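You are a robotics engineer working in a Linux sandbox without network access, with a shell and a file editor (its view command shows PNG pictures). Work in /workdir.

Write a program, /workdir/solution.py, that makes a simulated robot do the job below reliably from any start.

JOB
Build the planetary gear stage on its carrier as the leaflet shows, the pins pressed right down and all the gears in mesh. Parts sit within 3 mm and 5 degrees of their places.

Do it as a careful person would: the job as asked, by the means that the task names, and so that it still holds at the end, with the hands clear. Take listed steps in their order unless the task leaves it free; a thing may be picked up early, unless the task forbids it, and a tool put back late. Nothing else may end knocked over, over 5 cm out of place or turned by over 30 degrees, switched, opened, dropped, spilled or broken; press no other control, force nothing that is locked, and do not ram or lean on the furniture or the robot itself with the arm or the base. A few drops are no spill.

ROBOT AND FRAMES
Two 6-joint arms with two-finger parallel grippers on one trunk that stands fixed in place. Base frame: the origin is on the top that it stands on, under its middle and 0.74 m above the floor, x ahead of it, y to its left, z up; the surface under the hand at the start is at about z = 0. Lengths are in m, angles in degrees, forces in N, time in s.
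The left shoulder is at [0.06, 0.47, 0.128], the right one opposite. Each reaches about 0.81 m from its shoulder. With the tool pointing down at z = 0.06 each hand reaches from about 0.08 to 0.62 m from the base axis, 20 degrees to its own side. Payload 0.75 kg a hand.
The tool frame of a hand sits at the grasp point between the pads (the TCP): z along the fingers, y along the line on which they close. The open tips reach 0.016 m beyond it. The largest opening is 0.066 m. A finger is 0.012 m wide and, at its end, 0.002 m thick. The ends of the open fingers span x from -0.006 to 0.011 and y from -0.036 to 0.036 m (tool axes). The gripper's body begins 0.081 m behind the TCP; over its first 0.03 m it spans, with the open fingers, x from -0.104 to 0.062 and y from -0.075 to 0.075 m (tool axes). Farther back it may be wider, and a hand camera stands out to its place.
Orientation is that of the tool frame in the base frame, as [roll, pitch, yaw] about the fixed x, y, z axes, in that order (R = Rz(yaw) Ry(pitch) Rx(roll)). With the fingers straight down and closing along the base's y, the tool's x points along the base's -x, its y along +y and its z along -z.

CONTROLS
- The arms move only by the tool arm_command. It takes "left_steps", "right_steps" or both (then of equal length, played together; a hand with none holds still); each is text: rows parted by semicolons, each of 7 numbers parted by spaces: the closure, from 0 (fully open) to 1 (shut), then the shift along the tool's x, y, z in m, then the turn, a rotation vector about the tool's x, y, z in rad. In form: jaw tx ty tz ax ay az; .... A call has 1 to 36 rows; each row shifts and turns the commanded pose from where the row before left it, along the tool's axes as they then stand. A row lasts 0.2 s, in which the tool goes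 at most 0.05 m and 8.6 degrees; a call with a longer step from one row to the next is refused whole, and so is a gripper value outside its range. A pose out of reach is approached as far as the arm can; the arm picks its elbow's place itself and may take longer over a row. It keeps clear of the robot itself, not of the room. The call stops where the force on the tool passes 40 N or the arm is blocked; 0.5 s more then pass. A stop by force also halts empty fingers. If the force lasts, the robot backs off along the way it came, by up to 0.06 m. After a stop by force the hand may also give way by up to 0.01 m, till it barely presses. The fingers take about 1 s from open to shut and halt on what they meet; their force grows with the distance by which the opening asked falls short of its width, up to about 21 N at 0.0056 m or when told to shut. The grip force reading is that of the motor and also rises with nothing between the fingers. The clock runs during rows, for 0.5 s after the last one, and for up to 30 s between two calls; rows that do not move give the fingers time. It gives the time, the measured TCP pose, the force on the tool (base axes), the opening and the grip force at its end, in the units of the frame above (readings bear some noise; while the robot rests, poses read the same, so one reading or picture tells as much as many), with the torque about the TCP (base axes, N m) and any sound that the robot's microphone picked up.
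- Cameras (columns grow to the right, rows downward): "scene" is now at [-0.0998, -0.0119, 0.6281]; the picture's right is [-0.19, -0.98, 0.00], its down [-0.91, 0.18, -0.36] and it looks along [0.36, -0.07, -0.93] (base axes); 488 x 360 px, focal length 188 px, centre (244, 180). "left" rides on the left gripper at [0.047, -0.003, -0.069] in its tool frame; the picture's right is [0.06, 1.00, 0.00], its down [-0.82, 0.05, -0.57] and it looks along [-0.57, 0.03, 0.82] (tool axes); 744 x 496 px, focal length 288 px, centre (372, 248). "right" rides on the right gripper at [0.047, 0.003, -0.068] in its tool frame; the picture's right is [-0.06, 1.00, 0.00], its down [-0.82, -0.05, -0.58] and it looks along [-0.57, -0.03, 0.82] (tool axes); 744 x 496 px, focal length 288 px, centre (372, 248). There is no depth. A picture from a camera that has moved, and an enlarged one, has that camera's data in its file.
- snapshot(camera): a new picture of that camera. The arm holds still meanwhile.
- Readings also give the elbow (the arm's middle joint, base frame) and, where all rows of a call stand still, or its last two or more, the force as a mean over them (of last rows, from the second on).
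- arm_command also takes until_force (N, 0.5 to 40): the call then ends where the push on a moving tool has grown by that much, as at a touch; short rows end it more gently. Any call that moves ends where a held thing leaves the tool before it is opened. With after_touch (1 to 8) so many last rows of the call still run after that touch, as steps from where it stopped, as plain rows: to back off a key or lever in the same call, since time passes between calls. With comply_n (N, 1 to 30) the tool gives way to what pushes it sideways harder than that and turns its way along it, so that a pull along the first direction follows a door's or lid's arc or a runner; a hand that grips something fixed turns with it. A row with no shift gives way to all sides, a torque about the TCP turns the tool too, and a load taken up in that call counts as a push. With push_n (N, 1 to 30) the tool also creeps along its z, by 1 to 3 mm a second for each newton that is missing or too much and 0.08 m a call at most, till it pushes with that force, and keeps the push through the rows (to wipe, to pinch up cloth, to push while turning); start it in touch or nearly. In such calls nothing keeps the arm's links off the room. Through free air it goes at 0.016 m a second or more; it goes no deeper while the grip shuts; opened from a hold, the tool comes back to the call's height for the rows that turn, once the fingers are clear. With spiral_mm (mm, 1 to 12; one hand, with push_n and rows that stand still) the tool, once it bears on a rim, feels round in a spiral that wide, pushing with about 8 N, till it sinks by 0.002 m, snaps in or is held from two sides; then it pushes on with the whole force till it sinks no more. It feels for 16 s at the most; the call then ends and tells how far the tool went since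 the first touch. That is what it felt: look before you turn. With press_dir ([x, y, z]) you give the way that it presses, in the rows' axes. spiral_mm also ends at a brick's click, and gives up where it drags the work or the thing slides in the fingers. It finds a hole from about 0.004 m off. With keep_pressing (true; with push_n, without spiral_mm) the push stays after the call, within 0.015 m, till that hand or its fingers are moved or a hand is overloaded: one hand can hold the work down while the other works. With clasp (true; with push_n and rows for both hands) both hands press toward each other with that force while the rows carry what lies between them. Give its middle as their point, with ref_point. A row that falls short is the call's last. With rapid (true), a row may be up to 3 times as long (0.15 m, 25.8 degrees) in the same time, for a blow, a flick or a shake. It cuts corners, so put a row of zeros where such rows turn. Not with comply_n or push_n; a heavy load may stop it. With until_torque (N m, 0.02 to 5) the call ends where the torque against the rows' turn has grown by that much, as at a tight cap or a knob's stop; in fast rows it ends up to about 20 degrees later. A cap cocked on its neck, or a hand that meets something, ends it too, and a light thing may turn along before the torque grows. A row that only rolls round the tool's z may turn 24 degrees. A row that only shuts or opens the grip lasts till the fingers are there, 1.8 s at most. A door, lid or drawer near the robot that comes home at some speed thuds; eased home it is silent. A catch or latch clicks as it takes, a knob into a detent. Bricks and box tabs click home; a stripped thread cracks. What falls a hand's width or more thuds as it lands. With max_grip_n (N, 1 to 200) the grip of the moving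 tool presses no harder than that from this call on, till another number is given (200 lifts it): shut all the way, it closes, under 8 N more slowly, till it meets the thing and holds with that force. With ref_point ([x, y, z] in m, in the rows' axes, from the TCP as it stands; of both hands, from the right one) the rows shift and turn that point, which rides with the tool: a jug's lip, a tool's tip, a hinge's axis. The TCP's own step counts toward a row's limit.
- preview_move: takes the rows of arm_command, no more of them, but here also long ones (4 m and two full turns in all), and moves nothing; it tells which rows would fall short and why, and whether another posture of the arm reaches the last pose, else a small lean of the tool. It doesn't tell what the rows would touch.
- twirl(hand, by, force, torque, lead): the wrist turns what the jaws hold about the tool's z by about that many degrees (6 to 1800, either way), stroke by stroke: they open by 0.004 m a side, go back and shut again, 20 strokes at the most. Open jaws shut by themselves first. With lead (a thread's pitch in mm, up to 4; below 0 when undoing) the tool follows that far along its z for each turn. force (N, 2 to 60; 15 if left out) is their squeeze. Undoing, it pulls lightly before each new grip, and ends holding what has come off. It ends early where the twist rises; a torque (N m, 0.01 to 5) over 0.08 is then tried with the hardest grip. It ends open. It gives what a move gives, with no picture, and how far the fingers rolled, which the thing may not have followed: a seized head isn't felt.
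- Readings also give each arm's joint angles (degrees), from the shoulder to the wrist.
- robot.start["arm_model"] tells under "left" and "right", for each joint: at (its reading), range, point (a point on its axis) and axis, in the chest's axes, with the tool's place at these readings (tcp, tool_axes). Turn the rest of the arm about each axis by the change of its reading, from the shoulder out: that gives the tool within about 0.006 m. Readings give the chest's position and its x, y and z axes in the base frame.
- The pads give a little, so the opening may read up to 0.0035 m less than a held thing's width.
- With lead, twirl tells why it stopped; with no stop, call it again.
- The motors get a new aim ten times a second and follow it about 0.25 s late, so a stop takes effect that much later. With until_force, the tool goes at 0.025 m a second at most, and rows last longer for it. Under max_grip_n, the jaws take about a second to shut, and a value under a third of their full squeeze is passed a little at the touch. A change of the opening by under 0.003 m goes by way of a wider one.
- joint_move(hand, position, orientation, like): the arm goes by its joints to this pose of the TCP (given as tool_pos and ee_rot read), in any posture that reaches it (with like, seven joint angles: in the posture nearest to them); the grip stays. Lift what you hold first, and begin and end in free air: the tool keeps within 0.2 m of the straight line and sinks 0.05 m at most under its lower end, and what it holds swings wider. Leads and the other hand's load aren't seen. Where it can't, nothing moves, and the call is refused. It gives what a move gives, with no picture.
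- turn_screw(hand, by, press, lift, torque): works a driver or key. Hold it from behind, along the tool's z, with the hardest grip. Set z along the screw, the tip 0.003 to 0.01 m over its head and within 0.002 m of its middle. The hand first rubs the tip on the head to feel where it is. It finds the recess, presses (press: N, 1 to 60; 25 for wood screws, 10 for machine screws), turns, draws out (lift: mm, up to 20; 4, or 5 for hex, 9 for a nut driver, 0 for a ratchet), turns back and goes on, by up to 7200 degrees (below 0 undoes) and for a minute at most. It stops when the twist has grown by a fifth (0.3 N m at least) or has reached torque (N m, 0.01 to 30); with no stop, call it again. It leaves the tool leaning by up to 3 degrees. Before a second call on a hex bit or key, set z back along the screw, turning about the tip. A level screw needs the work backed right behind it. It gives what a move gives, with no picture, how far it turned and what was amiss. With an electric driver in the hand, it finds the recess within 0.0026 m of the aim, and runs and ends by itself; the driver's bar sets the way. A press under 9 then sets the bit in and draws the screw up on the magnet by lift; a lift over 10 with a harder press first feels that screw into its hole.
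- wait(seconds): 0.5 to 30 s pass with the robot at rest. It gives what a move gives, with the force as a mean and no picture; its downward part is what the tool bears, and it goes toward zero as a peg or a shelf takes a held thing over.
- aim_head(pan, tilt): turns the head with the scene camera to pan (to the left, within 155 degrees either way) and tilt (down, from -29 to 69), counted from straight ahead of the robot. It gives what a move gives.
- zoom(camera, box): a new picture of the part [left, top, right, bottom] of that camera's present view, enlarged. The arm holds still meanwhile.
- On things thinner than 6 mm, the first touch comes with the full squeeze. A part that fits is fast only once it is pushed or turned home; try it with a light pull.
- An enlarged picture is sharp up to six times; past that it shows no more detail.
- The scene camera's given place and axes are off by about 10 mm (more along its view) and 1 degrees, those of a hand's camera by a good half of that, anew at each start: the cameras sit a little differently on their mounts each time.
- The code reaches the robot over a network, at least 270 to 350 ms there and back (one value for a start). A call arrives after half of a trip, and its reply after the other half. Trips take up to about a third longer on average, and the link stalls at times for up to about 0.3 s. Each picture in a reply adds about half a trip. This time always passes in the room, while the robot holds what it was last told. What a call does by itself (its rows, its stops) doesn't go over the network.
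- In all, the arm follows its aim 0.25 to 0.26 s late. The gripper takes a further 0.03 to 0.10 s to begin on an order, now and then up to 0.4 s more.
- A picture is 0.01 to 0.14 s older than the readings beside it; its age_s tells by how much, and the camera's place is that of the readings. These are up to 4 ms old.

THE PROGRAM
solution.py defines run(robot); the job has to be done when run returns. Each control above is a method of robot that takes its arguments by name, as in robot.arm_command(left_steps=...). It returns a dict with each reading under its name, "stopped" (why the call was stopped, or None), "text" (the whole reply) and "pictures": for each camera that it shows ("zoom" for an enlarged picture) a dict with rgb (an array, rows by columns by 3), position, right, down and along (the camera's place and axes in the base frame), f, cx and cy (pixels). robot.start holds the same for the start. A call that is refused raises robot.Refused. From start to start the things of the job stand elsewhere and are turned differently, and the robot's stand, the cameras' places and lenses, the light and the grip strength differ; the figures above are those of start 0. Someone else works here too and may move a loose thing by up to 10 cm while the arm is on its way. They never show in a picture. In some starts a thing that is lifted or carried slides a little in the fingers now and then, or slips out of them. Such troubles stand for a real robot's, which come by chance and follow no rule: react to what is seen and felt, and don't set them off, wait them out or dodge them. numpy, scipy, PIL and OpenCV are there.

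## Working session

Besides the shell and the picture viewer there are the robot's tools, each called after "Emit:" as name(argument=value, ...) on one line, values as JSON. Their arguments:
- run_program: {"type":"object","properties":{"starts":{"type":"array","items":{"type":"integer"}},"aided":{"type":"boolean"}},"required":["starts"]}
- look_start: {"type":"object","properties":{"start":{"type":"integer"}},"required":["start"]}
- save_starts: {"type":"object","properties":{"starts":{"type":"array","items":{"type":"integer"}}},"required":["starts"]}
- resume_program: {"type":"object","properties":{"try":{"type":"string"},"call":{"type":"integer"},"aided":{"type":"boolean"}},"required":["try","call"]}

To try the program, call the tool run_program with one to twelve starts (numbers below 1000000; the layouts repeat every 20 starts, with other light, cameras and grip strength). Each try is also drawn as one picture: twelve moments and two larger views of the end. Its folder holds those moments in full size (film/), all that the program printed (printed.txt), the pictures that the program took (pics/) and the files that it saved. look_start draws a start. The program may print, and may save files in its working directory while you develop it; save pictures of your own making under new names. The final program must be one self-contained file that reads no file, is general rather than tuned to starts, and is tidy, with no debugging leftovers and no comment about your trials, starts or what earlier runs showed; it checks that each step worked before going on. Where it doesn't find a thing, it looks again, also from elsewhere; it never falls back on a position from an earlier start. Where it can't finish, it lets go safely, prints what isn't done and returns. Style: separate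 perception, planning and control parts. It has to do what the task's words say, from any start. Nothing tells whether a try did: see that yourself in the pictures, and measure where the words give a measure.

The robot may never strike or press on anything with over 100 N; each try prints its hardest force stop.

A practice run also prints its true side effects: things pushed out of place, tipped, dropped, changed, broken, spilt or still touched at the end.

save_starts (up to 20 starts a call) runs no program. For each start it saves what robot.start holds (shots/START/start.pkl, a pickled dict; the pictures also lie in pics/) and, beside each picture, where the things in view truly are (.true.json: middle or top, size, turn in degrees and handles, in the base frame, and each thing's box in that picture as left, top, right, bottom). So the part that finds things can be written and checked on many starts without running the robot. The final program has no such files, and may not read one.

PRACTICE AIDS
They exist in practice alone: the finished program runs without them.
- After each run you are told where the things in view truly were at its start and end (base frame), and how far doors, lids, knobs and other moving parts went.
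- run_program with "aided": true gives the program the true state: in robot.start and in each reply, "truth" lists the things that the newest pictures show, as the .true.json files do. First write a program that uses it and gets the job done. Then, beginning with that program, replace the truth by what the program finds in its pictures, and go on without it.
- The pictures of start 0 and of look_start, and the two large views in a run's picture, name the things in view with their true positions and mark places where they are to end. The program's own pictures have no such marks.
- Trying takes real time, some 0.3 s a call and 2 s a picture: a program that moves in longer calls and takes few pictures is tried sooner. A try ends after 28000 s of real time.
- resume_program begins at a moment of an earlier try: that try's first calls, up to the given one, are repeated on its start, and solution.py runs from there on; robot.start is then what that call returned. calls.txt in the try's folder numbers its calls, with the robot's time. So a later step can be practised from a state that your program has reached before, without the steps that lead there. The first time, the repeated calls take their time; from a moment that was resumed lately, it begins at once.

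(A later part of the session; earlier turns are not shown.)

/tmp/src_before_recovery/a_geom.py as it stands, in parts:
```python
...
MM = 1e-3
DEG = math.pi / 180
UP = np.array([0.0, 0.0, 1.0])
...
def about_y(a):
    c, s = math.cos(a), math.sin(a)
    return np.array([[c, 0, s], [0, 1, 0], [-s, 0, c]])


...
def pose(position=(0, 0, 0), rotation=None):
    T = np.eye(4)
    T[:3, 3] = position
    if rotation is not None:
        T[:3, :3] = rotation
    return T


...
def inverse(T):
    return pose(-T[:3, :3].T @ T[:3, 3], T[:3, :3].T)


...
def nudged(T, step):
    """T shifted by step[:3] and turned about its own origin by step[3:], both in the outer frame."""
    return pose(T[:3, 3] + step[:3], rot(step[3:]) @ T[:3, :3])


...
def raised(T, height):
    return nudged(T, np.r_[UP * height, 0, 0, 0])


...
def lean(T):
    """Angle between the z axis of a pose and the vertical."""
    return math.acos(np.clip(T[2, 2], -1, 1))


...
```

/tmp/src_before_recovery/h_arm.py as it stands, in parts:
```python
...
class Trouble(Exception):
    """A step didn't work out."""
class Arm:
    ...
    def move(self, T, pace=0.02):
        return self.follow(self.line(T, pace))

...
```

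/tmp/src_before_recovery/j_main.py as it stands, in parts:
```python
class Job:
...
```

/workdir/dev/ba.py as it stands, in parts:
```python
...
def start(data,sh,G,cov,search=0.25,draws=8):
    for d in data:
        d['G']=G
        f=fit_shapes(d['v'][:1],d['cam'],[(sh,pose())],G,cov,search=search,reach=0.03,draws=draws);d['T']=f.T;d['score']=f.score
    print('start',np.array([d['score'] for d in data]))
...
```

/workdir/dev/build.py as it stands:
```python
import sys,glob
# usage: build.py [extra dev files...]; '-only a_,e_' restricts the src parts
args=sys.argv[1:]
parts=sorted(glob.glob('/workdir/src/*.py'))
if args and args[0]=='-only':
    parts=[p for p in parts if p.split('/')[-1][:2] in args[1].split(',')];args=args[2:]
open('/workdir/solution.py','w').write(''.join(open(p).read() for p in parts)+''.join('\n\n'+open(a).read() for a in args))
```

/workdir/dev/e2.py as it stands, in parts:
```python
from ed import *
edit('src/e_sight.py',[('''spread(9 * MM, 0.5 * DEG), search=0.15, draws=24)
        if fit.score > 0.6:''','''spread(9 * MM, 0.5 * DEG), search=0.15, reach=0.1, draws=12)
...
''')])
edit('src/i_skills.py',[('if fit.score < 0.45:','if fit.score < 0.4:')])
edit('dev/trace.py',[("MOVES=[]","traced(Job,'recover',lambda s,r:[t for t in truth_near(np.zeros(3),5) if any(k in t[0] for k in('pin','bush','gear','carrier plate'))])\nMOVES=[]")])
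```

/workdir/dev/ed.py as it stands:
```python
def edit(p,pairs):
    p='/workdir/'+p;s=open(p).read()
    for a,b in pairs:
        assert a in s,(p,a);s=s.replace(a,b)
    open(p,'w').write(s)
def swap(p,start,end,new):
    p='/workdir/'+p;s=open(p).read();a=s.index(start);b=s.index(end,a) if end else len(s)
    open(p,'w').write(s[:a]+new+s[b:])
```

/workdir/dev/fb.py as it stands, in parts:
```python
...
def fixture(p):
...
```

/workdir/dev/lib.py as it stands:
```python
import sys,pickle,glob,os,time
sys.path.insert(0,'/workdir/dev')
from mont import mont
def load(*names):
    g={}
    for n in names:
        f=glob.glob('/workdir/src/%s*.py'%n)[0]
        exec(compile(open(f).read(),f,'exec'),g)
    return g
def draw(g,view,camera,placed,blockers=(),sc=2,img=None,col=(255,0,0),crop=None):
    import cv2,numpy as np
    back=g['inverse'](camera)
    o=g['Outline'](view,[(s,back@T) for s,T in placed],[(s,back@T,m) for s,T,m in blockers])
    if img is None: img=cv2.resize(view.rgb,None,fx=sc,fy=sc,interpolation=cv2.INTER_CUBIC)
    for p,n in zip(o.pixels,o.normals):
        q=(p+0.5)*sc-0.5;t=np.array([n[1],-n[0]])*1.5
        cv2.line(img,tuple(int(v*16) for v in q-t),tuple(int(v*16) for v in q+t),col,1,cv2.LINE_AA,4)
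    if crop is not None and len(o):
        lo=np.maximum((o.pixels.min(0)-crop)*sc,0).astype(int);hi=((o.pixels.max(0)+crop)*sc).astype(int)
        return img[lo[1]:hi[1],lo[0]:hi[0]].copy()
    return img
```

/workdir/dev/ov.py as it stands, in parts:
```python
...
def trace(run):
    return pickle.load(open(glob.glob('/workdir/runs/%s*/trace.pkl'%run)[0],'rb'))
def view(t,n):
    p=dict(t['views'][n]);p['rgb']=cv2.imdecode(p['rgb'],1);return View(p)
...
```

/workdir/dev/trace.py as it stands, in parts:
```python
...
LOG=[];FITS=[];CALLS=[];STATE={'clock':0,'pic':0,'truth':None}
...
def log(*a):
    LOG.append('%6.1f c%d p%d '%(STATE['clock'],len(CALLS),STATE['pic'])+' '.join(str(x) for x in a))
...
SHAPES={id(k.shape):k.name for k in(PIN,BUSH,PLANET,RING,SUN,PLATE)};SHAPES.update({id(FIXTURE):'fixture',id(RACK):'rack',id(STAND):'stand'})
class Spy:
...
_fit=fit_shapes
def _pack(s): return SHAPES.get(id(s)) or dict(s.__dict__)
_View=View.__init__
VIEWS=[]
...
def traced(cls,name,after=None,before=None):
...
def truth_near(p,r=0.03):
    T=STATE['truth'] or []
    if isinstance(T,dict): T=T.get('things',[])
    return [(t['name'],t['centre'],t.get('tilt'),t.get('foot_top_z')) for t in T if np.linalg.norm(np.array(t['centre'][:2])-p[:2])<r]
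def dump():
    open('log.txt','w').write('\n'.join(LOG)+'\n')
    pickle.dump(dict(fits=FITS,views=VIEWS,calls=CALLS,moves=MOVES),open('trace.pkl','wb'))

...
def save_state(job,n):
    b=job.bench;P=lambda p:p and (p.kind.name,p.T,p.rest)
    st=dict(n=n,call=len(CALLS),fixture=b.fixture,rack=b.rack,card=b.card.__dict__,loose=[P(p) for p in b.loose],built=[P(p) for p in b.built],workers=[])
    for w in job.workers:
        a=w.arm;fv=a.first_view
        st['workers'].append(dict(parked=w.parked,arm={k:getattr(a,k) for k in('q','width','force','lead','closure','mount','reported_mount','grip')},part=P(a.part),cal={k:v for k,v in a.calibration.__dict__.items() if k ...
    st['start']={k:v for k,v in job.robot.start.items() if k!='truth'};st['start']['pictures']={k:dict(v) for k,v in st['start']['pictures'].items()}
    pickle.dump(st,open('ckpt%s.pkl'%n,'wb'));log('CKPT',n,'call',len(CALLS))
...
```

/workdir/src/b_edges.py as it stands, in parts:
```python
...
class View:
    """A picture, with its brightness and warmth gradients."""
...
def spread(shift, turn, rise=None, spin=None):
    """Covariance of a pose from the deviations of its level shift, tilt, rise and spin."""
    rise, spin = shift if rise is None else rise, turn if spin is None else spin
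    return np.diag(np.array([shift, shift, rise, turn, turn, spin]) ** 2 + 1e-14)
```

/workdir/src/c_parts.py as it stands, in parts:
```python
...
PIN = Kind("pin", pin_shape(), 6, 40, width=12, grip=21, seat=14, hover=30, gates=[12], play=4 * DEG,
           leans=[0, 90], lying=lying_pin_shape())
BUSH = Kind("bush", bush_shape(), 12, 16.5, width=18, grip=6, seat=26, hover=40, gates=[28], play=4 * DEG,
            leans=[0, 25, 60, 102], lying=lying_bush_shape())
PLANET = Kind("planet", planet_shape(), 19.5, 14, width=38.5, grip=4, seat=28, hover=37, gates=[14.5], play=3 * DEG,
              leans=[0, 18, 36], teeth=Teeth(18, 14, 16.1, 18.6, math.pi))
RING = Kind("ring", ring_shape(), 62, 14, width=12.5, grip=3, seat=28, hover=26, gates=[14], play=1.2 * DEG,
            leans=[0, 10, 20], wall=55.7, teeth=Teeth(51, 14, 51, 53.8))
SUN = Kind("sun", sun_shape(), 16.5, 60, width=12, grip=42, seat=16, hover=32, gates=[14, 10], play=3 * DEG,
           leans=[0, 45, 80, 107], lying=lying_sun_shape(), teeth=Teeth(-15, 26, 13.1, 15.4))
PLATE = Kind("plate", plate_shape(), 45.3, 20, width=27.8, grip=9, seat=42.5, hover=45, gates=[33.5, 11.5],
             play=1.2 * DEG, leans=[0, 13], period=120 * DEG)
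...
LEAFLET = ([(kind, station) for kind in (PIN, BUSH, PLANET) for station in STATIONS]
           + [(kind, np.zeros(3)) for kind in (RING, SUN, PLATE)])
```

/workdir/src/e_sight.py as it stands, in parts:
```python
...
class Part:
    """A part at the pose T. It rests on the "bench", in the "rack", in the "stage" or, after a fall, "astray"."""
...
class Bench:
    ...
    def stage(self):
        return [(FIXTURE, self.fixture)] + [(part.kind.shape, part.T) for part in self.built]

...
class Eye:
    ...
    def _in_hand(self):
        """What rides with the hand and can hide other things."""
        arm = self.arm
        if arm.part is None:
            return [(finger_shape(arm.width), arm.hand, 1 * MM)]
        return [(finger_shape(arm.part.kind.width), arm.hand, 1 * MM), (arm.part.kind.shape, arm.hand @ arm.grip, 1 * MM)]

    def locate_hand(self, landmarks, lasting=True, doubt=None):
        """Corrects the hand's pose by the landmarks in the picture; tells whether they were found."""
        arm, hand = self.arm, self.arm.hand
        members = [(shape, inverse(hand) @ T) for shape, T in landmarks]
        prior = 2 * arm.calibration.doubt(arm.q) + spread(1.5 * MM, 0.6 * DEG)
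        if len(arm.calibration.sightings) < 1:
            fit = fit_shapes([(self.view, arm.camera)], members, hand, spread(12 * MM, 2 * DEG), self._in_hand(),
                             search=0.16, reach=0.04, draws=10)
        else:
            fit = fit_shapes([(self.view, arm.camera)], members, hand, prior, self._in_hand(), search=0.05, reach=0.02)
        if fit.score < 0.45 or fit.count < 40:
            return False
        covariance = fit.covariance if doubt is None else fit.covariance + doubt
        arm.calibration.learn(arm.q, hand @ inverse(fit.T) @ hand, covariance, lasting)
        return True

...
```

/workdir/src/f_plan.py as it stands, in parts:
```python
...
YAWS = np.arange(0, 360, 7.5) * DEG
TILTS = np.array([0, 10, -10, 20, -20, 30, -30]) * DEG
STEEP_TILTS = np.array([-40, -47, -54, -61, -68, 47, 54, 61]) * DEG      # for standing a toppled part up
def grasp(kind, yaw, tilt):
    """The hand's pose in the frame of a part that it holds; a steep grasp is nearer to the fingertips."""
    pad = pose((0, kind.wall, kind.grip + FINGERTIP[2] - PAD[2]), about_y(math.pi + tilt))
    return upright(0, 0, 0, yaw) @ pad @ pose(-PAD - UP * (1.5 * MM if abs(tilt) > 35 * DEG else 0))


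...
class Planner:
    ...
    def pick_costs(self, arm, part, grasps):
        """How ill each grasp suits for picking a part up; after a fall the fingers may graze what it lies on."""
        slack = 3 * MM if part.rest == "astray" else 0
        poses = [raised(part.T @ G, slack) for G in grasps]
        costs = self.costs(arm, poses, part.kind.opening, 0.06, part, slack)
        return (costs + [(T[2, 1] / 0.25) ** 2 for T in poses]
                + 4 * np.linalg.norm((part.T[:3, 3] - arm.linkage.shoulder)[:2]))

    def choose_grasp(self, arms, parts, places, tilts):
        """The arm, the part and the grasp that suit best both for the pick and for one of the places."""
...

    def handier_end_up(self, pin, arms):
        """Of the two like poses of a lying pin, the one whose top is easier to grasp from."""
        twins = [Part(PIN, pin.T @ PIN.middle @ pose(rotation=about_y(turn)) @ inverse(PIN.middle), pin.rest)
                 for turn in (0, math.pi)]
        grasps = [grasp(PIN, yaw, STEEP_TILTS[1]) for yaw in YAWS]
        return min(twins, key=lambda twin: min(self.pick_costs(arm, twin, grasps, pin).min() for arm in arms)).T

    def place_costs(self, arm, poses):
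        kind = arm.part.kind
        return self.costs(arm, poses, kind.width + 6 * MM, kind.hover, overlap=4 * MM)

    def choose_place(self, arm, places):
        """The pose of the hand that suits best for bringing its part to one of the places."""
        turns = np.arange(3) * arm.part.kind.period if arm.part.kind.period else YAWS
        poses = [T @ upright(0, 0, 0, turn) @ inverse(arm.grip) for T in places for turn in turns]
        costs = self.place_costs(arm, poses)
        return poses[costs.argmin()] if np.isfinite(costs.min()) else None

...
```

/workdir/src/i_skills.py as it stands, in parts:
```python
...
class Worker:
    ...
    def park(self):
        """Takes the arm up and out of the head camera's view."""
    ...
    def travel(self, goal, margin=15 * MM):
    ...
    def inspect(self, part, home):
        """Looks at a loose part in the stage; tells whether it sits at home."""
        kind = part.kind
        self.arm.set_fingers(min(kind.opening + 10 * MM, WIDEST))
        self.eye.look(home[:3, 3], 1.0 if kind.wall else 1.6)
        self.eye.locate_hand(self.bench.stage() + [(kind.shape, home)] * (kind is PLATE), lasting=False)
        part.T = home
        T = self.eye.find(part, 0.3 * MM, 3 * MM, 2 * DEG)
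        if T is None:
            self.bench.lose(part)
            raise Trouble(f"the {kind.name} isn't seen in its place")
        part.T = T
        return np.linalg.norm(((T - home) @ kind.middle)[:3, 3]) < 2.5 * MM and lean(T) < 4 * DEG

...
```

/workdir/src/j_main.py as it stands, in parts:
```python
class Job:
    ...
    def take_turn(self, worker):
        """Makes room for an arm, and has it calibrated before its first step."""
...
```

```bash
cd /workdir; cat dev/trace.py dev/x1.py dev/x2.py dev/dry.py dev/lg.sh
```

```text
import pickle,time,traceback,functools
LOG=[];FITS=[];CALLS=[];STATE={'clock':0,'pic':0,'truth':None}
np.set_printoptions(precision=2,suppress=True,linewidth=220)
def log(*a):
    LOG.append('%6.1f c%d p%d '%(STATE['clock'],len(CALLS),STATE['pic'])+' '.join(str(x) for x in a))
def mmdeg(d): return np.r_[d[:3]*1e3,d[3:]/DEG]
SHAPES={id(k.shape):k.name for k in(PIN,BUSH,PLANET,RING,SUN,PLATE)};SHAPES.update({id(FIXTURE):'fixture',id(RACK):'rack',id(STAND):'stand'})
class Spy:
    def __init__(s,r): s.r=r;s.start=r.start;s.Refused=r.Refused
    def __getattr__(s,n):
        def f(**k):
            cut=False
            if n=='arm_command' and STATE.get('drop') is not None:
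                key=next(iter(k));rows=k[key].split(';')
                if STATE['drop']<len(rows)-1:
                    d=STATE['drop'];op=STATE['open'];rows=rows[:d]+[op+' '+r.split(None,1)[1] for r in rows[d:d+3]];k={key:';'.join(rows)};cut=True;STATE['drop']=None
                else: STATE['drop']=max(STATE['drop']-len(rows),0)
            rep=getattr(s.r,n)(**k)
            if cut: rep=dict(rep,stopped='practice drop: the held thing left the tool');rep[key[:-5]+'gripper_width']=0.0
            STATE['clock']=rep.get('clock',STATE['clock'])
            if rep.get('pictures'): STATE['pic']+=1
            if rep.get('truth'): STATE['truth']=rep['truth']
            CALLS.append((n,k,{a:b for a,b in rep.items() if a!='pictures'}))
            if rep.get('stopped'): log('STOPPED',rep['stopped'])
            for w in('heard','left the tool','short'):
                if w in rep.get('text',''): log('TEXT',[l[:160] for l in rep['text'].split('\n') if w in l][:2]);break
            return rep
        return f
_fit=fit_shapes
def _pack(s): return SHAPES.get(id(s)) or dict(s.__dict__)
_View=View.__init__
VIEWS=[]
def _vi(self,p):
    _View(self,p);self.n=len(VIEWS);VIEWS.append({k:(cv2.imencode('.png',np.ascontiguousarray(self.rgb))[1] if k=='rgb' else p[k]) for k in('rgb','position','right','down','along','f','cx','cy')})
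View.__init__=_vi
def fit_shapes(views,camera,members,guess,covariance,blockers=(),**k):
    f=_fit(views,camera,members,guess,covariance,blockers,**k)
    if views[0].size[0]<1100 or _pack(members[0][0])=='stand':
        FITS.append(dict(view=views[0].n,camera=camera,members=[(_pack(s),T) for s,T in members],guess=guess,cov=covariance,blockers=[(_pack(s),T,m) for s,T,m in blockers],k=k,T=f.T,score=f.score,count=f.count))
        n=_pack(members[0][0])
        log('  fit#%d v%d'%(len(FITS)-1,views[0].n),n if isinstance(n,str) else 'fingers','%.2f n%d'%(f.score,f.count),mmdeg(difference(f.T,guess)))
    return f
def traced(cls,name,after=None,before=None):
    old=getattr(cls,name)
    def f(self,*a,**k):
        if before: log(name,before(self,*a,**k))
        try: r=old(self,*a,**k)
        except Trouble as t: log(name,'TROUBLE',t);raise
        if after: log(name,'->',after(self,r,*a,**k))
        return r
    setattr(cls,name,f)
def _poise(s,r,T,point,height,*a,**k):
    e,turn,sl=s.miss(T,point);return r,mmdeg(e),'h %.1f'%(-turn*sl[2,1]*1e3),k
traced(Arm,'poise',_poise)
traced(Arm,'set_fingers',lambda s,r,w,**k:'%.1f -> %.1f'%(w*1e3,s.width*1e3))
traced(Arm,'lower',lambda s,r,T,*a:(r,mmdeg(difference(s.hand,T)),s.force))
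traced(Arm,'dip',lambda s,r,T,*a:(r,mmdeg(difference(s.hand,T)),s.force))
traced(Worker,'inspect',lambda s,r,p,home:(r,mmdeg(difference(p.T,home))))
traced(Worker,'press',lambda s,r,p:s.arm.heard)
traced(Job,'install',None,lambda s,k,h:(k.name,h[:3,3]*1e3))
traced(Bench,'survey',lambda s,r,o:[(p.kind.name,(p.T[:2,3]*1e3).round().tolist()) for p in s.loose])
traced(Arm,'wriggle',lambda s,r,T,*a:(r,mmdeg(difference(s.hand,T)),s.force))
traced(Worker,'travel',lambda s,r,g,*a:(s.arm.name,mmdeg(difference(s.arm.hand,g)),'q',(s.arm.q/DEG).round(0)))
traced(Worker,'calibrate',lambda s,r:(s.arm.calibration.values[:8]/DEG,s.arm.calibration.values[8:14]*1e3,s.arm.calibration.values[14:]/DEG))
traced(Worker,'pick',lambda s,r,*a:mmdeg(difference(s.arm.grip,inverse(a[1]))),lambda s,p,G:(s.arm.name,p.kind.name,p.T[:3,3]*1e3,'tilt %.0f'%(180-lean(G)/DEG)))
traced(Worker,'_sight_work',lambda s,r,*a,**k:('foot',(s.arm.hand@s.arm.grip)[:3,3]*1e3,'lean %.1f'%(lean(s.arm.hand@s.arm.grip)/DEG)))
traced(Eye,'turn_to_mesh',lambda s,r:'%.1f'%(r/DEG))
traced(Eye,'tooth_phase',lambda s,r,k,T:'%s %.0f %.2f'%(k.name,np.angle(r)/DEG,abs(r)))
traced(Job,'recover',lambda s,r:[t for t in truth_near(np.zeros(3),5) if any(k in t[0] for k in('pin','bush','gear','carrier plate'))])
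def arm_drop(arm,rows): STATE['drop']=rows;STATE['open']='%.3f'%max(0,1-(arm.part.kind.width+0.014)/WIDEST)
MOVES=[]
_follow=Arm.follow
def _fo(s,path,push=None):
    q0,l0=s.q.copy(),s.lead.copy();r=_follow(s,path,push)
    MOVES.append(dict(arm=s.name,q0=q0,lead0=l0,path=np.array(path),push=push,q1=s.q.copy(),lead1=s.lead.copy(),call=len(CALLS),load=s.part and s.part.kind.name,ok=r));return r
Arm.follow=_fo
def truth_near(p,r=0.03):
    T=STATE['truth'] or []
    if isinstance(T,dict): T=T.get('things',[])
    return [(t['name'],t['centre'],t.get('tilt'),t.get('foot_top_z')) for t in T if np.linalg.norm(np.array(t['centre'][:2])-p[:2])<r]
def dump():
    open('log.txt','w').write('\n'.join(LOG)+'\n')
    pickle.dump(dict(fits=FITS,views=VIEWS,calls=CALLS,moves=MOVES),open('trace.pkl','wb'))

KINDS={k.name:k for k in(PIN,BUSH,PLANET,RING,SUN,PLATE)}
def save_state(job,n):
    b=job.bench;P=lambda p:p and (p.kind.name,p.T,p.rest)
    st=dict(n=n,call=len(CALLS),fixture=b.fixture,rack=b.rack,card=b.card.__dict__,loose=[P(p) for p in b.loose],built=[P(p) for p in b.built],workers=[])
    for w in job.workers:
        a=w.arm;fv=a.first_view
        st['workers'].append(dict(parked=w.parked,arm={k:getattr(a,k) for k in('q','width','force','lead','closure','mount','reported_mount','grip')},part=P(a.part),cal={k:v for k,v in a.calibration.__dict__.items() if k!='linkage'}))
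    st['start']={k:v for k,v in job.robot.start.items() if k!='truth'};st['start']['pictures']={k:dict(v) for k,v in st['start']['pictures'].items()}
    pickle.dump(st,open('ckpt%s.pkl'%n,'wb'));log('CKPT',n,'call',len(CALLS))
def load_state(robot,path):
    st=pickle.load(open(path,'rb'));spy=Spy(robot);spy.start=st['start'];job=Job(spy);b=job.bench
    P=lambda p:p and Part(KINDS[p[0]],p[1],p[2])
    b.fixture,b.rack,b.loose,b.built=st['fixture'],st['rack'],[P(p) for p in st['loose']],[P(p) for p in st['built']];b.card.__dict__.update(st['card'])
    for w,s in zip(job.workers,st['workers']):
        w.parked=s['parked'];w.arm.__dict__.update(s['arm']);w.arm.part=P(s['part']);w.arm.calibration.__dict__.update(s['cal'])
    return job,st['n']
def run(robot):
    t0=time.time();n=-1
    try:
        job=Job(Spy(robot))
        job.bench.survey(job.overview())
        for n,(kind,home) in enumerate(stage_plan(job.bench.fixture)):
            save_state(job,n)
            job.step(kind,home)
            log('TRUTH',home[:3,3]*1e3,[t for t in truth_near(home[:3,3],0.015) if kind.name in t[0].replace('planet pin','pin')])
        for w in job.workers: w.park()
    except Exception: log(traceback.format_exc());print(n,LOG[-1][-150:])
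    dump();print('real %.0f'%(time.time()-t0))
def run(robot):
    t0=time.time();rng=np.random.default_rng(int(abs(robot.start['left_tool_pos'][0])*1e4));DATA=[]
    try:
        job=Job(Spy(robot));b=job.bench
        b.survey(job.overview());plan=stage_plan(b.fixture)
        for n in(0,3,4,10,6,1,11,9):
            kind,home=plan[n]
            try:
                w=job.fetch(kind,home);arm=w.arm
                goal=raised(job.planner.choose_place(arm,home),kind.hover);route=job.planner.route(arm,goal,12*MM)
                arm_drop(arm,int(rng.uniform(0.3,0.9)*len(route)));arm.follow(route);STATE['drop']=None
                lost=(arm.hand@arm.grip)[:3,3];arm.part=None;arm.set_fingers(WIDEST);at=lost*[1,1,0]
                log('LOST',kind.name,lost*1e3)
                for h,turn,z in((0.15,0,1.0),(0.11,30,2.0),(0.11,-30,2.0)):
                    w.travel(job.planner.viewpoint(arm,at,h,turn*DEG),30*MM);w.eye.look(at,z)
                    tt=[t for t in truth_near(at,0.3) if kind.name in t[0].replace('planet pin','pin')]
                    tt=sorted(tt,key=lambda t:np.linalg.norm(np.array(t[1][:2])-at[:2]))
                    if tt: at=np.array(tt[0][1])
                    log('DROP',kind.name,tt[:1])
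                    DATA.append(dict(kind=kind.name,view=w.eye.view.n,camera=arm.camera,hand=arm.hand,lost=lost,truth=STATE['truth'],loose=[(p.kind.name,p.T,p.rest) for p in b.loose],fixture=b.fixture,rack=b.rack,card=b.card.__dict__))
            except Trouble as t:
                log('skip',t)
                for w in job.workers: w.arm.part=None;w.arm.set_fingers(WIDEST)
    except Exception: log(traceback.format_exc());print(LOG[-1][-150:])
    pickle.dump(DATA,open('data.pkl','wb'));dump();print('real %.0f'%(time.time()-t0))
# kinematic dry run of the planner on the true layouts
from lib import *
import json
g=load('a_','b_','c_','d_','e_','f_','g_','h_','i_','j_');globals().update(g)
np.set_printoptions(precision=2,suppress=True,linewidth=220)
NAMES={'flanged bronze bush':BUSH,'planet gear':PLANET,'ring gear':RING,'carrier plate':PLATE}
def world(n,rng):
    class R: start=pickle.load(open(f'/workdir/shots/{n}/start.pkl','rb'));Refused=Exception
    job=Job(R);W=pickle.load(open('/workdir/dev/layouts.pkl','rb'))[n];b=job.bench
    b.fixture,b.rack=W['fixture'],W['rack'];b.card.__dict__.update(W['card']);b.loose=[Part({k.name:k for k in(PIN,BUSH,PLANET,RING,SUN,PLATE)}[k],T,r) for k,T,r in W['loose']]
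    for w in job.workers:
        a=w.arm;a.calibration.values[:6]=rng.normal(0,[1,1,1,1.5,2,3])*DEG;a.calibration.sightings=[0]*3
        def follow(path,push=None,a=a):
            if len(path): a.q=path[-1]
            return True
        a.follow=follow
    return job
if __name__=='__main__':
  for n in map(int,sys.argv[2:]) if sys.argv[2:] else range(20):
    rng=np.random.default_rng(n+100*int(sys.argv[1]));job=world(n,rng);line='%d:'%n;t0=time.time()
    try:
        for w in job.workers: w.park()
        for kind,home in stage_plan(job.bench.fixture):
            arm,part,G=job.planner.choose_grasp([w.arm for w in job.workers],[p for p in job.bench.loose if p.kind is kind],home)
            if arm is None: raise Trouble('no grasp '+kind.name)
            w=[w for w in job.workers if w.arm is arm][0];job.take_turn(w);arm.width=kind.opening
            w.travel(raised(part.T@G,0.06));c0=job.planner.costs(arm,[part.T@G],kind.opening,0.06,part)[0]
            arm.part,arm.grip=part,nudged(inverse(G),rng.normal(0,[1,0,1,10,20,10])*MM);job.bench.loose.remove(part);arm.width=kind.width;arm.move(raised(part.T@G,0.025))
            goal=job.planner.choose_place(arm,home)
            if goal is None: raise Trouble('no place '+kind.name)
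            c1=job.planner.costs(arm,[goal],kind.width+6*MM,kind.hover,overlap=4*MM)[0]
            w.travel(raised(goal,kind.hover),10*MM);arm.part=None;part.T=home;job.bench.built.append(part)
            line+=' %s%s%.0f(%.0f,%.0f)'%(kind.name[:3],arm.name[0].upper(),180-lean(G)/DEG,c0,c1)
        for w in job.workers: w.park()
    except Trouble as t: line+=' !!! %s'%t
    print(line,'%.0fs'%(time.time()-t0),flush=True)
#!/bin/bash
# lg.sh run pattern before after
grep -m${5:-1} -B$3 -A$4 -E "$2" /workdir/runs/$1/log.txt | sed 's/array//g; s/  */ /g; s/[()]//g' | cut -c1-${W:-150}
```

```bash
cd /workdir/dev; cat > /tmp/e.py <<'EOF'
from ed import *
swap('src/f_plan.py','    def handier_end_up','    def place_costs','''    def handier_end_up(self, pin, arms):
        """Of the two like poses of a lying pin, the one whose top is easier to grasp from."""
        grasps = [grasp(PIN, yaw, STEEP_TILTS[1]) for yaw in YAWS]
        flips = [PIN.middle @ pose(rotation=about_y(turn)) @ inverse(PIN.middle) for turn in (0, math.pi)]
        costs = [min(self.pick_costs(arm, pin, [flip @ G for G in grasps]).min() for arm in arms) for flip in flips]
        return pin.T @ flips[np.argmin(costs)]

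''')
edit('src/e_sight.py',[
('def locate_hand(self, landmarks, lasting=True, doubt=None):','def locate_hand(self, landmarks, lasting=True, doubt=None, hiding=()):'),
('''        arm, hand = self.arm, self.arm.hand
        members =''','''        arm, hand, hiding = self.arm, self.arm.hand, self._in_hand() + list(hiding)
        members ='''),
('spread(12 * MM, 2 * DEG), self._in_hand(),','spread(12 * MM, 2 * DEG), hiding,'),
('hand, prior, self._in_hand(), search=0.05','hand, prior, hiding, search=0.05'),
])
edit('src/i_skills.py',[
('self.eye.locate_hand(self.bench.stage() + [(kind.shape, home)] * (kind is PLATE), lasting=False)','self.eye.locate_hand(self.bench.stage(), lasting=False, hiding=[(kind.shape, home, 1 * MM)])'),
])
edit('dev/trace.py',[
('''def _vi(self,p):
    _View(self,p);self.n=len(VIEWS);VIEWS.append({k:(cv2.imencode('.png',np.ascontiguousarray(self.rgb))[1] if k=='rgb' else p[k]) for k in('rgb','position','right','down','along','f','cx','cy')})
View.__init__=_vi
''','''def _vi(self,p):
    _View(self,p);self.n=len(VIEWS);VIEWS.append({k:(cv2.imencode('.png',np.ascontiguousarray(self.rgb))[1] if k=='rgb' else p[k]) for k in('rgb','position','right','down','along','f','cx','cy')})
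View.__init__=_vi
_reduced=View.reduced
def _red(self,f):
    r=_reduced(self,f);VIEWS.pop();r.n=self.n;r.small=f;return r
View.reduced=_red
SHAPES.update({id(k.lying):'lying '+k.name for k in(PIN,BUSH,SUN)})
'''),
('''def fit_shapes(views,camera,members,guess,covariance,blockers=(),**k):
    f=_fit(views,camera,members,guess,covariance,blockers,**k)
    if views[0].size[0]<1100 or _pack(members[0][0])=='stand':
        FITS.append(dict(view=views[0].n,''','''def fit_shapes(sights,members,guess,covariance,blockers=(),**k):
    f=_fit(sights,members,guess,covariance,blockers,**k);views=[sights[0][0]];camera=sights[0][1]
    if len(sights)==1 and (views[0].size[0]<1100 or _pack(members[0][0])=='stand'):
        FITS.append(dict(view=views[0].n,small=getattr(views[0],'small',None),'''),
("traced(Worker,'_sight_work',","traced(Worker,'_sight_grip',"),
("traced(Job,'recover',lambda s,r:[t for t in truth_near(np.zeros(3),5) if any(k in t[0] for k in('pin','bush','gear','carrier plate'))])",
'''def _look_for(s,r,kind,spot):
    SEEKS.append(dict(kind=kind.name,spot=spot,view=s.eye.view.n,T=r.T))
    if r.T is None: return 'nothing',truth_near(spot,0.08)
    m=(r.T@kind.middle)[:3,3];return '%.2f'%r.score,m*1e3,'lean %.0f'%(lean(r.T)/DEG),truth_near(m,0.025)
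SEEKS=[]
traced(Worker,'look_for',_look_for,lambda s,k,p:(k.name,p*1e3))
traced(Worker,'set_down',lambda s,r:(s.bench.loose[-1].T[:3,3]*1e3,lean(s.bench.loose[-1].T)/DEG),lambda s:s.arm.part.kind.name)
traced(Worker,'release',lambda s,r,w:(r.T[:3,3]*1e3,'lean %.1f'%(lean(r.T)/DEG)))
traced(Overview,'strange_spots',lambda s,r,t:np.array(r).reshape(-1,3)[:,:2].round(3).tolist())
traced(Job,'step',lambda s,r,k,home:('TRUTH',home[:3,3]*1e3,[t for t in truth_near(home[:3,3],0.015) if k.name in t[0].replace('planet pin','pin')]),lambda s,k,h:save_state(s,len(s.bench.built)))
_print=print
def print(*a): log('PRINT',*a);_print(*a)'''),
("pickle.dump(dict(fits=FITS,","pickle.dump(dict(seeks=SEEKS,fits=FITS,"),
])
EOF
PYTHONPATH=. python3 /tmp/e.py
cat > x1.py <<'EOF'
_run=run
def run(robot):
    t0=time.time()
    try: _run(Spy(robot))
    except Exception: log(traceback.format_exc());_print(LOG[-1][-250:])
    dump();_print('real %.0f'%(time.time()-t0))
EOF
cat > dry.py <<'EOF'
# kinematic dry run of the planner on the true layouts
from lib import *
import json
g=load('a_','b_','c_','d_','e_','f_','g_','h_','i_','j_');globals().update(g)
np.set_printoptions(precision=2,suppress=True,linewidth=220)
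def world(n,rng):
    class R: start=pickle.load(open(f'/workdir/shots/{n}/start.pkl','rb'));Refused=Exception
    job=Job(R);W=pickle.load(open('/workdir/dev/layouts.pkl','rb'))[n];b=job.bench
    b.fixture,b.rack=W['fixture'],W['rack'];b.card.__dict__.update(W['card']);b.loose=[Part({k.name:k for k in(PIN,BUSH,PLANET,RING,SUN,PLATE)}[k],T,r if isinstance(r,str) else 'rack' if k in('pin','sun') else 'bench') for k,T,r in W['loose']]
    for w in job.workers:
        a=w.arm;a.calibration.values[:6]=rng.normal(0,[1,1,1,1.5,2,3])*DEG;a.calibration.sightings=[0]*3
        def follow(path,push=None,a=a):
            if len(path): a.q=path[-1]
            return True
        a.follow=follow
    return job
def grab(job,arm,part,G,rng):
    kind=part.kind;w=[w for w in job.workers if w.arm is arm][0];job.take_turn(w);arm.width=kind.opening
    w.travel(raised(part.T@G,0.06));c0=job.planner.costs(arm,[part.T@G],kind.opening,0.06,part)[0]
    arm.part,arm.grip=part,nudged(inverse(G),rng.normal(0,[1,0,1,10,20,10])*MM);job.bench.loose.remove(part);arm.width=kind.width;arm.move(raised(part.T@G,0.025))
    return w,c0
if __name__=='__main__':
  for n in map(int,sys.argv[2:]) if sys.argv[2:] else range(20):
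    rng=np.random.default_rng(n+100*int(sys.argv[1]));job=world(n,rng);line='%d:'%n;t0=time.time()
    try:
        for w in job.workers: w.park()
        for kind,spot in LEAFLET:
            home=job.bench.fixture@pose(spot+UP*kind.seat)
            arm,part,G=job.planner.choose_grasp([w.arm for w in job.workers],[p for p in job.bench.loose if p.kind is kind],[home],TILTS)
            if arm is None: raise Trouble('no grasp '+kind.name)
            w,c0=grab(job,arm,part,G,rng)
            goal=job.planner.choose_place(arm,[home])
            if goal is None: raise Trouble('no place '+kind.name)
            c1=job.planner.costs(arm,[goal],kind.width+6*MM,kind.hover,overlap=4*MM)[0]
            w.travel(raised(goal,kind.hover),10*MM);arm.part=None;part.T=home;job.bench.built.append(part)
            line+=' %s%s%.0f(%.0f,%.0f)'%(kind.name[:3],arm.name[0].upper(),180-lean(G)/DEG,c0,c1)
        for w in job.workers: w.park()
    except Trouble as t: line+=' !!! %s'%t
    print(line,'%.0fs'%(time.time()-t0),flush=True)
EOF
cat lib.py | head -40; (python3 dry.py 0 0 1 2 3 4 5 6 7 8 9 > /tmp/a.txt 2>&1 & python3 dry.py 0 10 11 12 13 14 15 16 17 18 19 > /tmp/b.txt 2>&1; wait); cat /tmp/a.txt /tmp/b.txt
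```

```text
import sys,pickle,glob,os,time
sys.path.insert(0,'/workdir/dev')
from mont import mont
def load(*names):
    g={}
    for n in names:
        f=glob.glob('/workdir/src/%s*.py'%n)[0]
        exec(compile(open(f).read(),f,'exec'),g)
    return g
def draw(g,view,camera,placed,blockers=(),sc=2,img=None,col=(255,0,0),crop=None):
    import cv2,numpy as np
    back=g['inverse'](camera)
    o=g['Outline'](view,[(s,back@T) for s,T in placed],[(s,back@T,m) for s,T,m in blockers])
    if img is None: img=cv2.resize(view.rgb,None,fx=sc,fy=sc,interpolation=cv2.INTER_CUBIC)
    for p,n in zip(o.pixels,o.normals):
        q=(p+0.5)*sc-0.5;t=np.array([n[1],-n[0]])*1.5
        cv2.line(img,tuple(int(v*16) for v in q-t),tuple(int(v*16) for v in q+t),col,1,cv2.LINE_AA,4)
    if crop is not None and len(o):
        lo=np.maximum((o.pixels.min(0)-crop)*sc,0).astype(int);hi=((o.pixels.max(0)+crop)*sc).astype(int)
        return img[lo[1]:hi[1],lo[0]:hi[0]].copy()
    return img
0: pinR0(0,0) pinR0(0,0) pinR0(0,0) busL0(0,0) busL0(0,0) busL0(0,0) plaR0(0,0) plaR0(0,0) plaR0(1,0) rinL0(1,1) sunR0(0,0) plaL0(0,0) 7s
1: pinR0(0,0) pinR0(0,0) pinR0(0,0) busL0(0,0) busL0(0,0) busL0(0,1) plaR0(0,0) plaR0(0,0) plaR10(2,0) rinL0(1,2) sunR0(0,0) plaL0(0,0) 8s
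2: pinR0(0,0) pinR0(0,0) pinR0(0,0) busL0(0,0) busL0(0,0) busL0(0,0) plaR0(0,0) plaR0(1,1) plaR0(0,0) rinL0(1,0) sunR0(0,0) plaL0(0,0) 8s
3: pinR0(0,0) pinR0(0,0) pinR0(0,0) busL0(0,0) busL0(0,0) busL10(1,0) plaR0(0,0) plaR0(0,0) plaR0(0,0) rinL0(1,3) sunR0(0,0) plaL0(0,0) 8s
4: pinR0(0,0) pinR0(0,0) pinR0(0,0) busL0(0,0) busL0(0,0) busL10(1,0) plaR0(0,0) plaR0(0,0) plaR10(1,0) rinL0(1,2) sunR0(0,0) plaL0(0,0) 8s
5: pinR0(0,0) pinR0(0,0) pinR0(0,0) busL0(0,0) busL0(0,0) busL0(1,0) plaR0(0,0) plaR0(0,0) plaR0(0,0) rinL0(1,0) sunR0(0,0) plaL10(0,0) 10s
6: pinR0(0,0) pinR0(0,0) pinR0(0,0) busL0(0,0) busL0(0,0) busL10(1,0) plaR0(0,0) plaR0(0,0) plaR0(1,0) rinL0(1,0) sunR0(0,0) plaL0(0,0) 8s
7: pinR0(0,0) pinR0(0,0) pinR0(0,0) busL0(0,0) busL0(0,0) busL10(1,0) plaR0(0,0) plaR0(0,0) plaR0(1,0) rinL0(1,2) sunR0(0,0) plaL0(0,0) 8s
8: pinR0(0,0) pinR0(0,0) pinR0(0,0) busL0(0,0) busL0(0,0) busL0(0,0) plaR0(0,0) plaR0(0,0) plaR0(0,0) rinL0(1,0) sunR0(0,0) plaL0(0,0) 6s
9: pinR0(0,0) pinR0(0,1) pinR0(0,0) busL0(0,0) busL0(0,0) busL0(0,0) plaR0(1,0) plaR0(0,0) plaR0(0,0) rinL0(1,0) sunR0(0,0) plaL0(0,0) 8s
10: pinR0(0,0) pinR0(0,0) pinR0(0,0) busL0(0,0) busL10(0,0) busL10(1,0) plaR0(0,0) plaR0(0,0) plaR0(0,0) rinL0(1,1) sunR0(0,0) plaL0(0,0) 8s
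11: pinR0(0,0) pinR0(0,0) pinR0(0,0) busL0(0,0) busL0(0,0) busL0(0,0) plaR0(0,0) plaR0(0,1) plaR10(2,0) rinL0(1,0) sunR0(0,0) plaL0(0,0) 8s
12: pinR0(0,0) pinR0(0,0) pinR0(0,0) busL0(0,0) busL0(0,0) busL0(0,1) plaR0(0,0) plaR0(0,0) plaR0(0,0) rinL0(1,2) sunR0(0,0) plaL0(0,0) 7s
13: pinR0(0,0) pinR0(0,0) pinR0(0,0) busL0(0,0) busL0(0,0) busL0(0,0) plaR0(0,0) plaR0(0,0) plaR0(0,0) rinL0(1,2) sunR0(0,0) plaL0(0,0) 8s
14: pinR0(0,0) pinR0(0,0) pinR0(0,0) busL0(0,0) busL0(0,0) busL10(1,0) plaR0(0,0) plaR0(0,0) plaR0(0,0) rinL0(1,0) sunR0(0,0) plaL0(0,0) 7s
15: pinR0(0,0) pinR0(0,0) pinR0(0,0) busL0(0,0) busL0(0,0) busL0(0,0) plaR0(0,0) plaR0(0,0) plaR0(0,0) rinL0(1,3) sunR0(0,0) plaL0(0,0) 9s
16: pinL10(0,0) pinL10(0,1) pinL0(1,0) busR0(0,0) busR0(0,0) busR0(0,0) plaR0(1,0) plaL10(1,1) plaL0(0,0) rinR0(1,0) sunL10(0,0) plaR10(0,0) 13s
17: pinR0(0,0) pinR0(0,0) pinR0(0,0) busL0(0,0) busL0(0,0) busL0(0,1) plaR0(0,0) plaR0(0,0) plaR0(0,0) rinL0(1,0) sunR0(0,0) plaL0(0,0) 7s
18: pinR0(0,0) pinR0(0,0) pinR0(0,0) busL0(0,0) busL0(0,0) busL0(0,1) plaR0(0,0) plaR0(0,0) plaR0(0,0) rinL0(1,2) sunR0(0,0) plaL0(0,0) 9s
19: pinR0(0,0) pinR0(0,0) pinR0(0,0) busL0(0,0) busL0(0,0) busL0(0,0) plaR0(0,0) plaR0(0,0) plaR0(2,0) rinL0(1,2) sunR0(0,0) plaL0(0,0) 8s
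```

```bash
cd /workdir; python3 dev/build.py dev/trace.py dev/x1.py; python3 -c "import ast;ast.parse(open('solution.py').read())"; ls runs | tail -3
```

```text
016_start140
016_start145
016_start156
```

Emit:
run_program(starts=[103,116], aided=true)

```text
start 103: the program ran to its end; ended at 809 s after 358 calls; force stops 0; side effects: none; picture: runs/017_start103/film.png
truly, at the start (base frame, m): flanged bronze bush middle [0.033, 0.095, 0.008], turned -114.0 degrees; planet gear middle [0.119, -0.218, 0.007], turned -110.0 degrees; flanged bronze bush middle [0.11, 0.072, 0.008], turned -91.0 degrees; planet gear middle [0.11, -0.303, 0.007], turned -95.0 degrees; flanged bronze bush middle [0.008, 0.162, 0.008], turned -117.0 degrees; planet gear middle [0.02, -0.299, 0.007], turned -43.0 degrees; sun gear shaft middle [0.215, -0.389, 0.036], turned -90.0 degrees; carrier plate middle [0.23, 0.341, 0.01], turned -97.0 degrees; ring gear middle [0.221, 0.113, 0.007], turned -93.0 degrees; planet pin middle [0.215, -0.251, 0.024], turned -90.0 degrees; planet pin middle [0.215, -0.293, 0.024], turned -90.0 degrees; planet pin middle [0.215, -0.335, 0.024], turned -90.0 degrees; steel parts dish middle [0.495, 0.43, 0.021], turned -90.0 degrees; gear stage leaflet middle [0.464, -0.139, 0.133], turned -99.0 degrees; paint brush middle [0.515, -0.51, 0.008], turned -76.0 degrees
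truly, at the end (base frame, m): planet gear middle [0.133, -0.078, 0.035], turned -98.0 degrees; planet gear middle [0.183, -0.05, 0.035], turned -97.0 degrees; planet gear middle [0.134, -0.021, 0.035], turned -76.0 degrees; sun gear shaft middle [0.15, -0.05, 0.046], turned -39.0 degrees; carrier plate middle [0.158, -0.05, 0.053], turned -90.0 degrees; ring gear middle [0.15, -0.05, 0.035], turned -45.0 degrees; planet pin middle [0.133, -0.079, 0.034], turned -62.0 degrees; planet pin middle [0.133, -0.021, 0.034], turned -62.0 degrees; planet pin middle [0.183, -0.05, 0.034], turned -53.0 degrees; steel parts dish middle [0.495, 0.43, 0.021], turned -90.0 degrees; paint brush middle [0.515, -0.51, 0.008], turned -76.0 degrees; gear stage leaflet middle [0.464, -0.139, 0.133], turned -99.0 degrees
Trying again: the planet isn't seen in the hand.
Trying again: the planet isn't seen in the hand.
The gear stage is built.
real 1031

start 116: the program ran to its end; ended at 764 s after 330 calls; force stops 0; side effects: none; picture: runs/017_start116/film.png
truly, at the start (base frame, m): flanged bronze bush middle [0.25, -0.24, 0.008], turned 104.0 degrees; planet gear middle [0.241, 0.057, 0.007], turned 126.0 degrees; flanged bronze bush middle [0.255, -0.319, 0.008], turned 72.0 degrees; planet gear middle [0.24, 0.147, 0.007], turned 112.0 degrees; flanged bronze bush middle [0.141, -0.281, 0.008], turned 73.0 degrees; planet gear middle [0.131, 0.145, 0.007], turned 92.0 degrees; sun gear shaft middle [0.035, 0.239, 0.036], turned 90.0 degrees; carrier plate middle [0.199, -0.472, 0.01], turned 92.0 degrees; ring gear middle [0.02, -0.243, 0.007], turned 64.0 degrees; planet pin middle [0.035, 0.101, 0.024], turned 90.0 degrees; planet pin middle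 [0.035, 0.143, 0.024], turned 90.0 degrees; planet pin middle [0.035, 0.185, 0.024], turned 90.0 degrees
truly, at the end (base frame, m): planet gear middle [0.067, -0.1, 0.035], turned 113.0 degrees; flanged bronze bush middle [0.116, -0.129, 0.034], turned 120.0 degrees; planet gear middle [0.116, -0.072, 0.035], turned 91.0 degrees; planet gear middle [0.116, -0.129, 0.035], turned 71.0 degrees; sun gear shaft middle [0.1, -0.1, 0.046], turned 106.0 degrees; carrier plate middle [0.104, -0.107, 0.053], turned -150.0 degrees; ring gear middle [0.1, -0.1, 0.035], turned 110.0 degrees; planet pin middle [0.116, -0.071, 0.034], turned 90.0 degrees; planet pin middle [0.116, -0.129, 0.034], turned 96.0 degrees; planet pin middle [0.067, -0.1, 0.034], turned 89.0 degrees
The gear stage is built.
real 953
```

```bash
cd /workdir; W=170 dev/lg.sh 017_start103 "TROUBLE" 16 32; grep -E "inspect|press" runs/017_start103/log.txt runs/017_start116/log.txt | sed 's/array//g; s/  */ /g; s/[()]//g' | cut -d: -f2 | cut -c1-120
```

```text
 489.3 c220 p57 pick -> [ 0.36 0. -0.04 -0.1 0.17 0.06]
 494.2 c221 p57 travel -> 'right', [-2.04, -0.52, 0.71, -0.17, 0.05, 0.19], 'q', [ 79., 13., 102., 2., 67., -3.]
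 494.2 c222 p58 fit#121 v54 planet 0.62 n125 [ 0.46 0.02 -0.33 -0.55 -0.05 -0. ]
 494.2 c222 p58 fit#122 v54 planet 0.60 n125 [-0.08 -0.01 0.3 0.08 0.8 -0. ]
 494.2 c222 p58 fit#123 v54 planet 0.60 n125 [-0. 0. -0.02 -0.12 0.15 -0. ]
 494.2 c222 p58 _sight_grip -> 'foot', [131.26, -80.35, 66.04], 'lean 0.6'
 494.2 c222 p58 fit#124 v54 fixture 0.69 n466 [-0.03 -0.14 -0.11 -0.01 0.03 -0.03]
 494.2 c222 p58 tooth_phase -> planet -96 0.66
 494.2 c222 p58 tooth_phase -> planet -81 0.89
 494.2 c222 p58 tooth_phase -> planet 128 0.90
 494.2 c222 p58 turn_to_mesh -> 8.1
 503.2 c226 p58 poise -> True, [-0.56, 0.35, -0. , 0.59, 0.09, 0.01], 'h 4.9', {'tries': 4}
 503.2 c227 p59 fit#125 v55 planet 0.27 n122 [ 0.28 0.32 0.37 0.22 2.53 -0. ]
 503.2 c227 p59 fit#126 v55 planet 0.30 n118 [ 1.89 0.15 -0.28 0.59 8.79 0. ]
 503.2 c227 p59 fit#127 v55 planet 0.31 n123 [-3.82 -0.04 -0.47 -0.25 2.66 0. ]
 503.2 c227 p59 _sight_grip -> 'foot', [134.53, -79.07, 46.29], 'lean 0.3'
 503.2 c227 p59 install TROUBLE the planet isn't seen in the hand
 503.2 c227 p59 PRINT Trying again: the planet isn't seen in the hand.
 507.1 c228 p59 set_fingers -> 0.0 -> 38.3
 507.1 c228 p59 install 'planet', [133.2 , -79.26, 28. ]
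 508.9 c229 p59 travel -> 'right', [-1.27, -1.22, -2.85, -0.46, 0.33, -0.17], 'q', [ 79., 13., 102., 1., 66., -2.]
 508.9 c230 p60 fit#128 v56 planet 0.26 n124 [-2.72 0.25 -2.51 -0.63 3.23 0. ]
 508.9 c230 p60 fit#129 v56 planet 0.32 n128 [11.99 1.55 10.29 -0.15 -5.3 0. ]
 508.9 c230 p60 fit#130 v56 planet 0.32 n128 [-0.03 0.06 0.03 -0.15 -0.06 0. ]
 508.9 c230 p60 _sight_grip -> 'foot', [132.16, -80.78, 62.39], 'lean 0.5'
 508.9 c230 p60 install TROUBLE the planet isn't seen in the hand
 508.9 c230 p60 PRINT Trying again: the planet isn't seen in the hand.
 513.0 c231 p60 set_fingers -> 0.0 -> 38.3
 513.0 c231 p60 set_down planet
 519.1 c232 p60 travel -> 'right', [ 1.97, -0.48, 0.85, -0.15, -0.39, -0.15], 'q', [ 74., -12., 141., 0., 52., 1.]
 519.1 c233 p61 fit#131 v57 planet 0.27 n125 [-0.06 0.33 0.78 0.17 1.6 -0. ]
 519.1 c233 p61 fit#132 v57 planet 0.56 n119 [ 0.04 -0.05 -0.42 0.52 21.18 -0. ]
 519.1 c233 p61 fit#133 v57 planet 0.56 n119 [ 0.01 -0.01 -0.01 0.03 0.05 -0. ]
 519.1 c233 p61 _sight_grip -> 'foot', [ 121.63, -253.68, 26.81], 'lean 21.3'
 527.8 c235 p61 lower -> True, [-0.44, -1.2 , -1.48, -0.2 , 0.1 , 0.14], [0.8, 0.5, 3.2]
 529.3 c236 p61 lower -> True, [-1.48, -1.47, -1.52, -0.29, 0.16, 0.17], [0.2, 0.7, 4. ]
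 530.8 c237 p61 lower -> True, [-0.42, 0.16, -0.3 , 0.42, -0.22, 0.44], [-1.8, -2.7, 11.1]
 532.4 c238 p61 lower -> True, [ 0.26, 1.89, 2.61, 0.68, -0.38, 0.52], [-3.2, -7.4, 20.4]
 535.2 c240 p61 set_fingers -> 58.5 -> 58.3
 537.6 c241 p61 release -> [ 121.91, -251.4 , -1.92], 'lean 0.4'
 537.6 c241 p61 set_down -> [ 121.91, -251.4 , -1.92], 0.3919318330947043
 537.6 c241 p61 install 'planet', [133.2 , -79.26, 28. ]
 537.6 c241 p61 pick 'right', 'planet', [ 121.91, -251.4 , -1.92], 'tilt 0'
 539.1 c242 p61 set_fingers -> 58.5 -> 58.3
 541.7 c243 p61 travel -> 'right', [-0.92, -0.27, 0.5 , 0.23, -0.35, 0.06], 'q', [ 73., -17., 138., 2., 59., -1.]
 541.7 c244 p62 fit#134 v58 planet 0.74 n126 [-0.77 -1.07 1.29 -0.1 0.11 0. ]
 544.4 c246 p63 fit#135 v59 planet 0.71 n125 [ 0.44 -0.52 -0.05 0.02 -0.04 -0. ]
 546.4 c247 p63 poise -> True, [ 0.25, -1.12, -0. , 0.17, -0.41, -0.24], 'h 0.7', {'tries': 4}
 548.0 c248 p63 set_fingers -> 0.0 -> 38.3
 91.5 c45 p16 inspect -> True, [ 0.15, 0.05, -0.6 , 0.31, 0.22, 0. ]
 137.9 c67 p21 inspect -> True, [-0.27, -0.24, -0.77, -1.12, 0.03, 0. ]
 181.3 c88 p26 inspect -> True, [ 0.17, 0.4 , -0.78, 1.31, -0.79, 0. ]
 263.0 c119 p34 inspect -> True, [ 0.12, -0.31, 0.23, -0.86, -0.07, -0. ]
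 310.7 c140 p39 inspect -> True, [-0.22, 0.29, -0.6 , -1.47, 0.38, -0. ]
 367.1 c165 p45 inspect -> True, [-0.07, -0.48, 0.58, -0.32, 0.08, -0. ]
 422.1 c187 p50 inspect -> True, [-0.13, 0.16, 0.02, -0.59, -0.01, 0. ]
 469.5 c209 p55 inspect -> True, [ 0.34, 0.12, 0.07, -0.52, 0.37, -0. ]
 590.0 c268 p67 inspect -> True, [-0.25, -0.19, -1.81, -0.21, -0.25, -0. ]
 674.1 c306 p74 inspect -> True, [ 0.12, -0.25, -0.53, 0.68, 0.37, 0. ]
 731.6 c330 p79 inspect -> True, [ 0.16, -0. , 0.22, -0.12, 0.15, -0. ]
 796.1 c356 p84 inspect -> True, [ 0.14, -0.77, -1.46, -0.46, -0.55, 0.01]
 93.8 c39 p15 inspect -> True, [-0.04, 0.34, -1.34, 1.17, -0.27, -0. ]
 143.0 c60 p20 inspect -> True, [ 0.03, 0.35, -0.8 , 1.26, 0.24, 0. ]
 188.2 c80 p25 inspect -> True, [ 0.09, -0.23, -0.93, -0.69, 0.19, -0. ]
 268.8 c115 p34 inspect -> True, [-0.22, 0.58, -0.11, 0.62, -0.26, -0. ]
 317.7 c139 p40 inspect -> True, [-0.18, 0.08, -0.32, 0.93, -0.43, 0. ]
 366.6 c165 p46 inspect -> True, [-0.14, 0.45, -0.15, 0.6 , 0.34, -0. ]
 429.2 c197 p54 inspect -> True, [-0.27, -0.07, 0.26, -0.85, -1.2 , -0. ]
 491.9 c221 p59 inspect -> True, [ 0.4 , -0.03, -0.6 , 0.68, 0.04, 0. ]
 548.2 c247 p66 inspect -> True, [-0.1 , -0.07, 0.19, 0.51, 0.79, 0. ]
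 619.9 c279 p73 inspect -> True, [-0.12, 0.4 , -0.4 , -0.38, 0.22, -0. ]
 688.8 c304 p78 inspect -> True, [-0.04, 0.24, -0.29, 0.05, 0.31, -0. ]
 752.3 c328 p83 inspect -> True, [-0.16, 0.02, -1.16, 0.7 , 0.66, 0.15]
```

```bash
cd /workdir; cat dev/show.py
```

```text
from lib import *
import sys
L=pickle.load(open('../runs/005_start1/log.pkl','rb'))
ims=[];lab=[]
for i,(t,r) in enumerate(L):
    if t in('rack','planet','z','ring','plate','bush'):
        p=list(r['pictures'].values())[0];ims.append(p['rgb']);lab.append(f'{i} {t}');print(i,t,p['rgb'].shape,p['f'])
mont(ims[:6],cols=2,labels=lab[:6],out='/workdir/pics/m.png')
mont(ims[6:],cols=3,labels=lab[6:],out='/workdir/pics/m2.png',sc=0.85)
```

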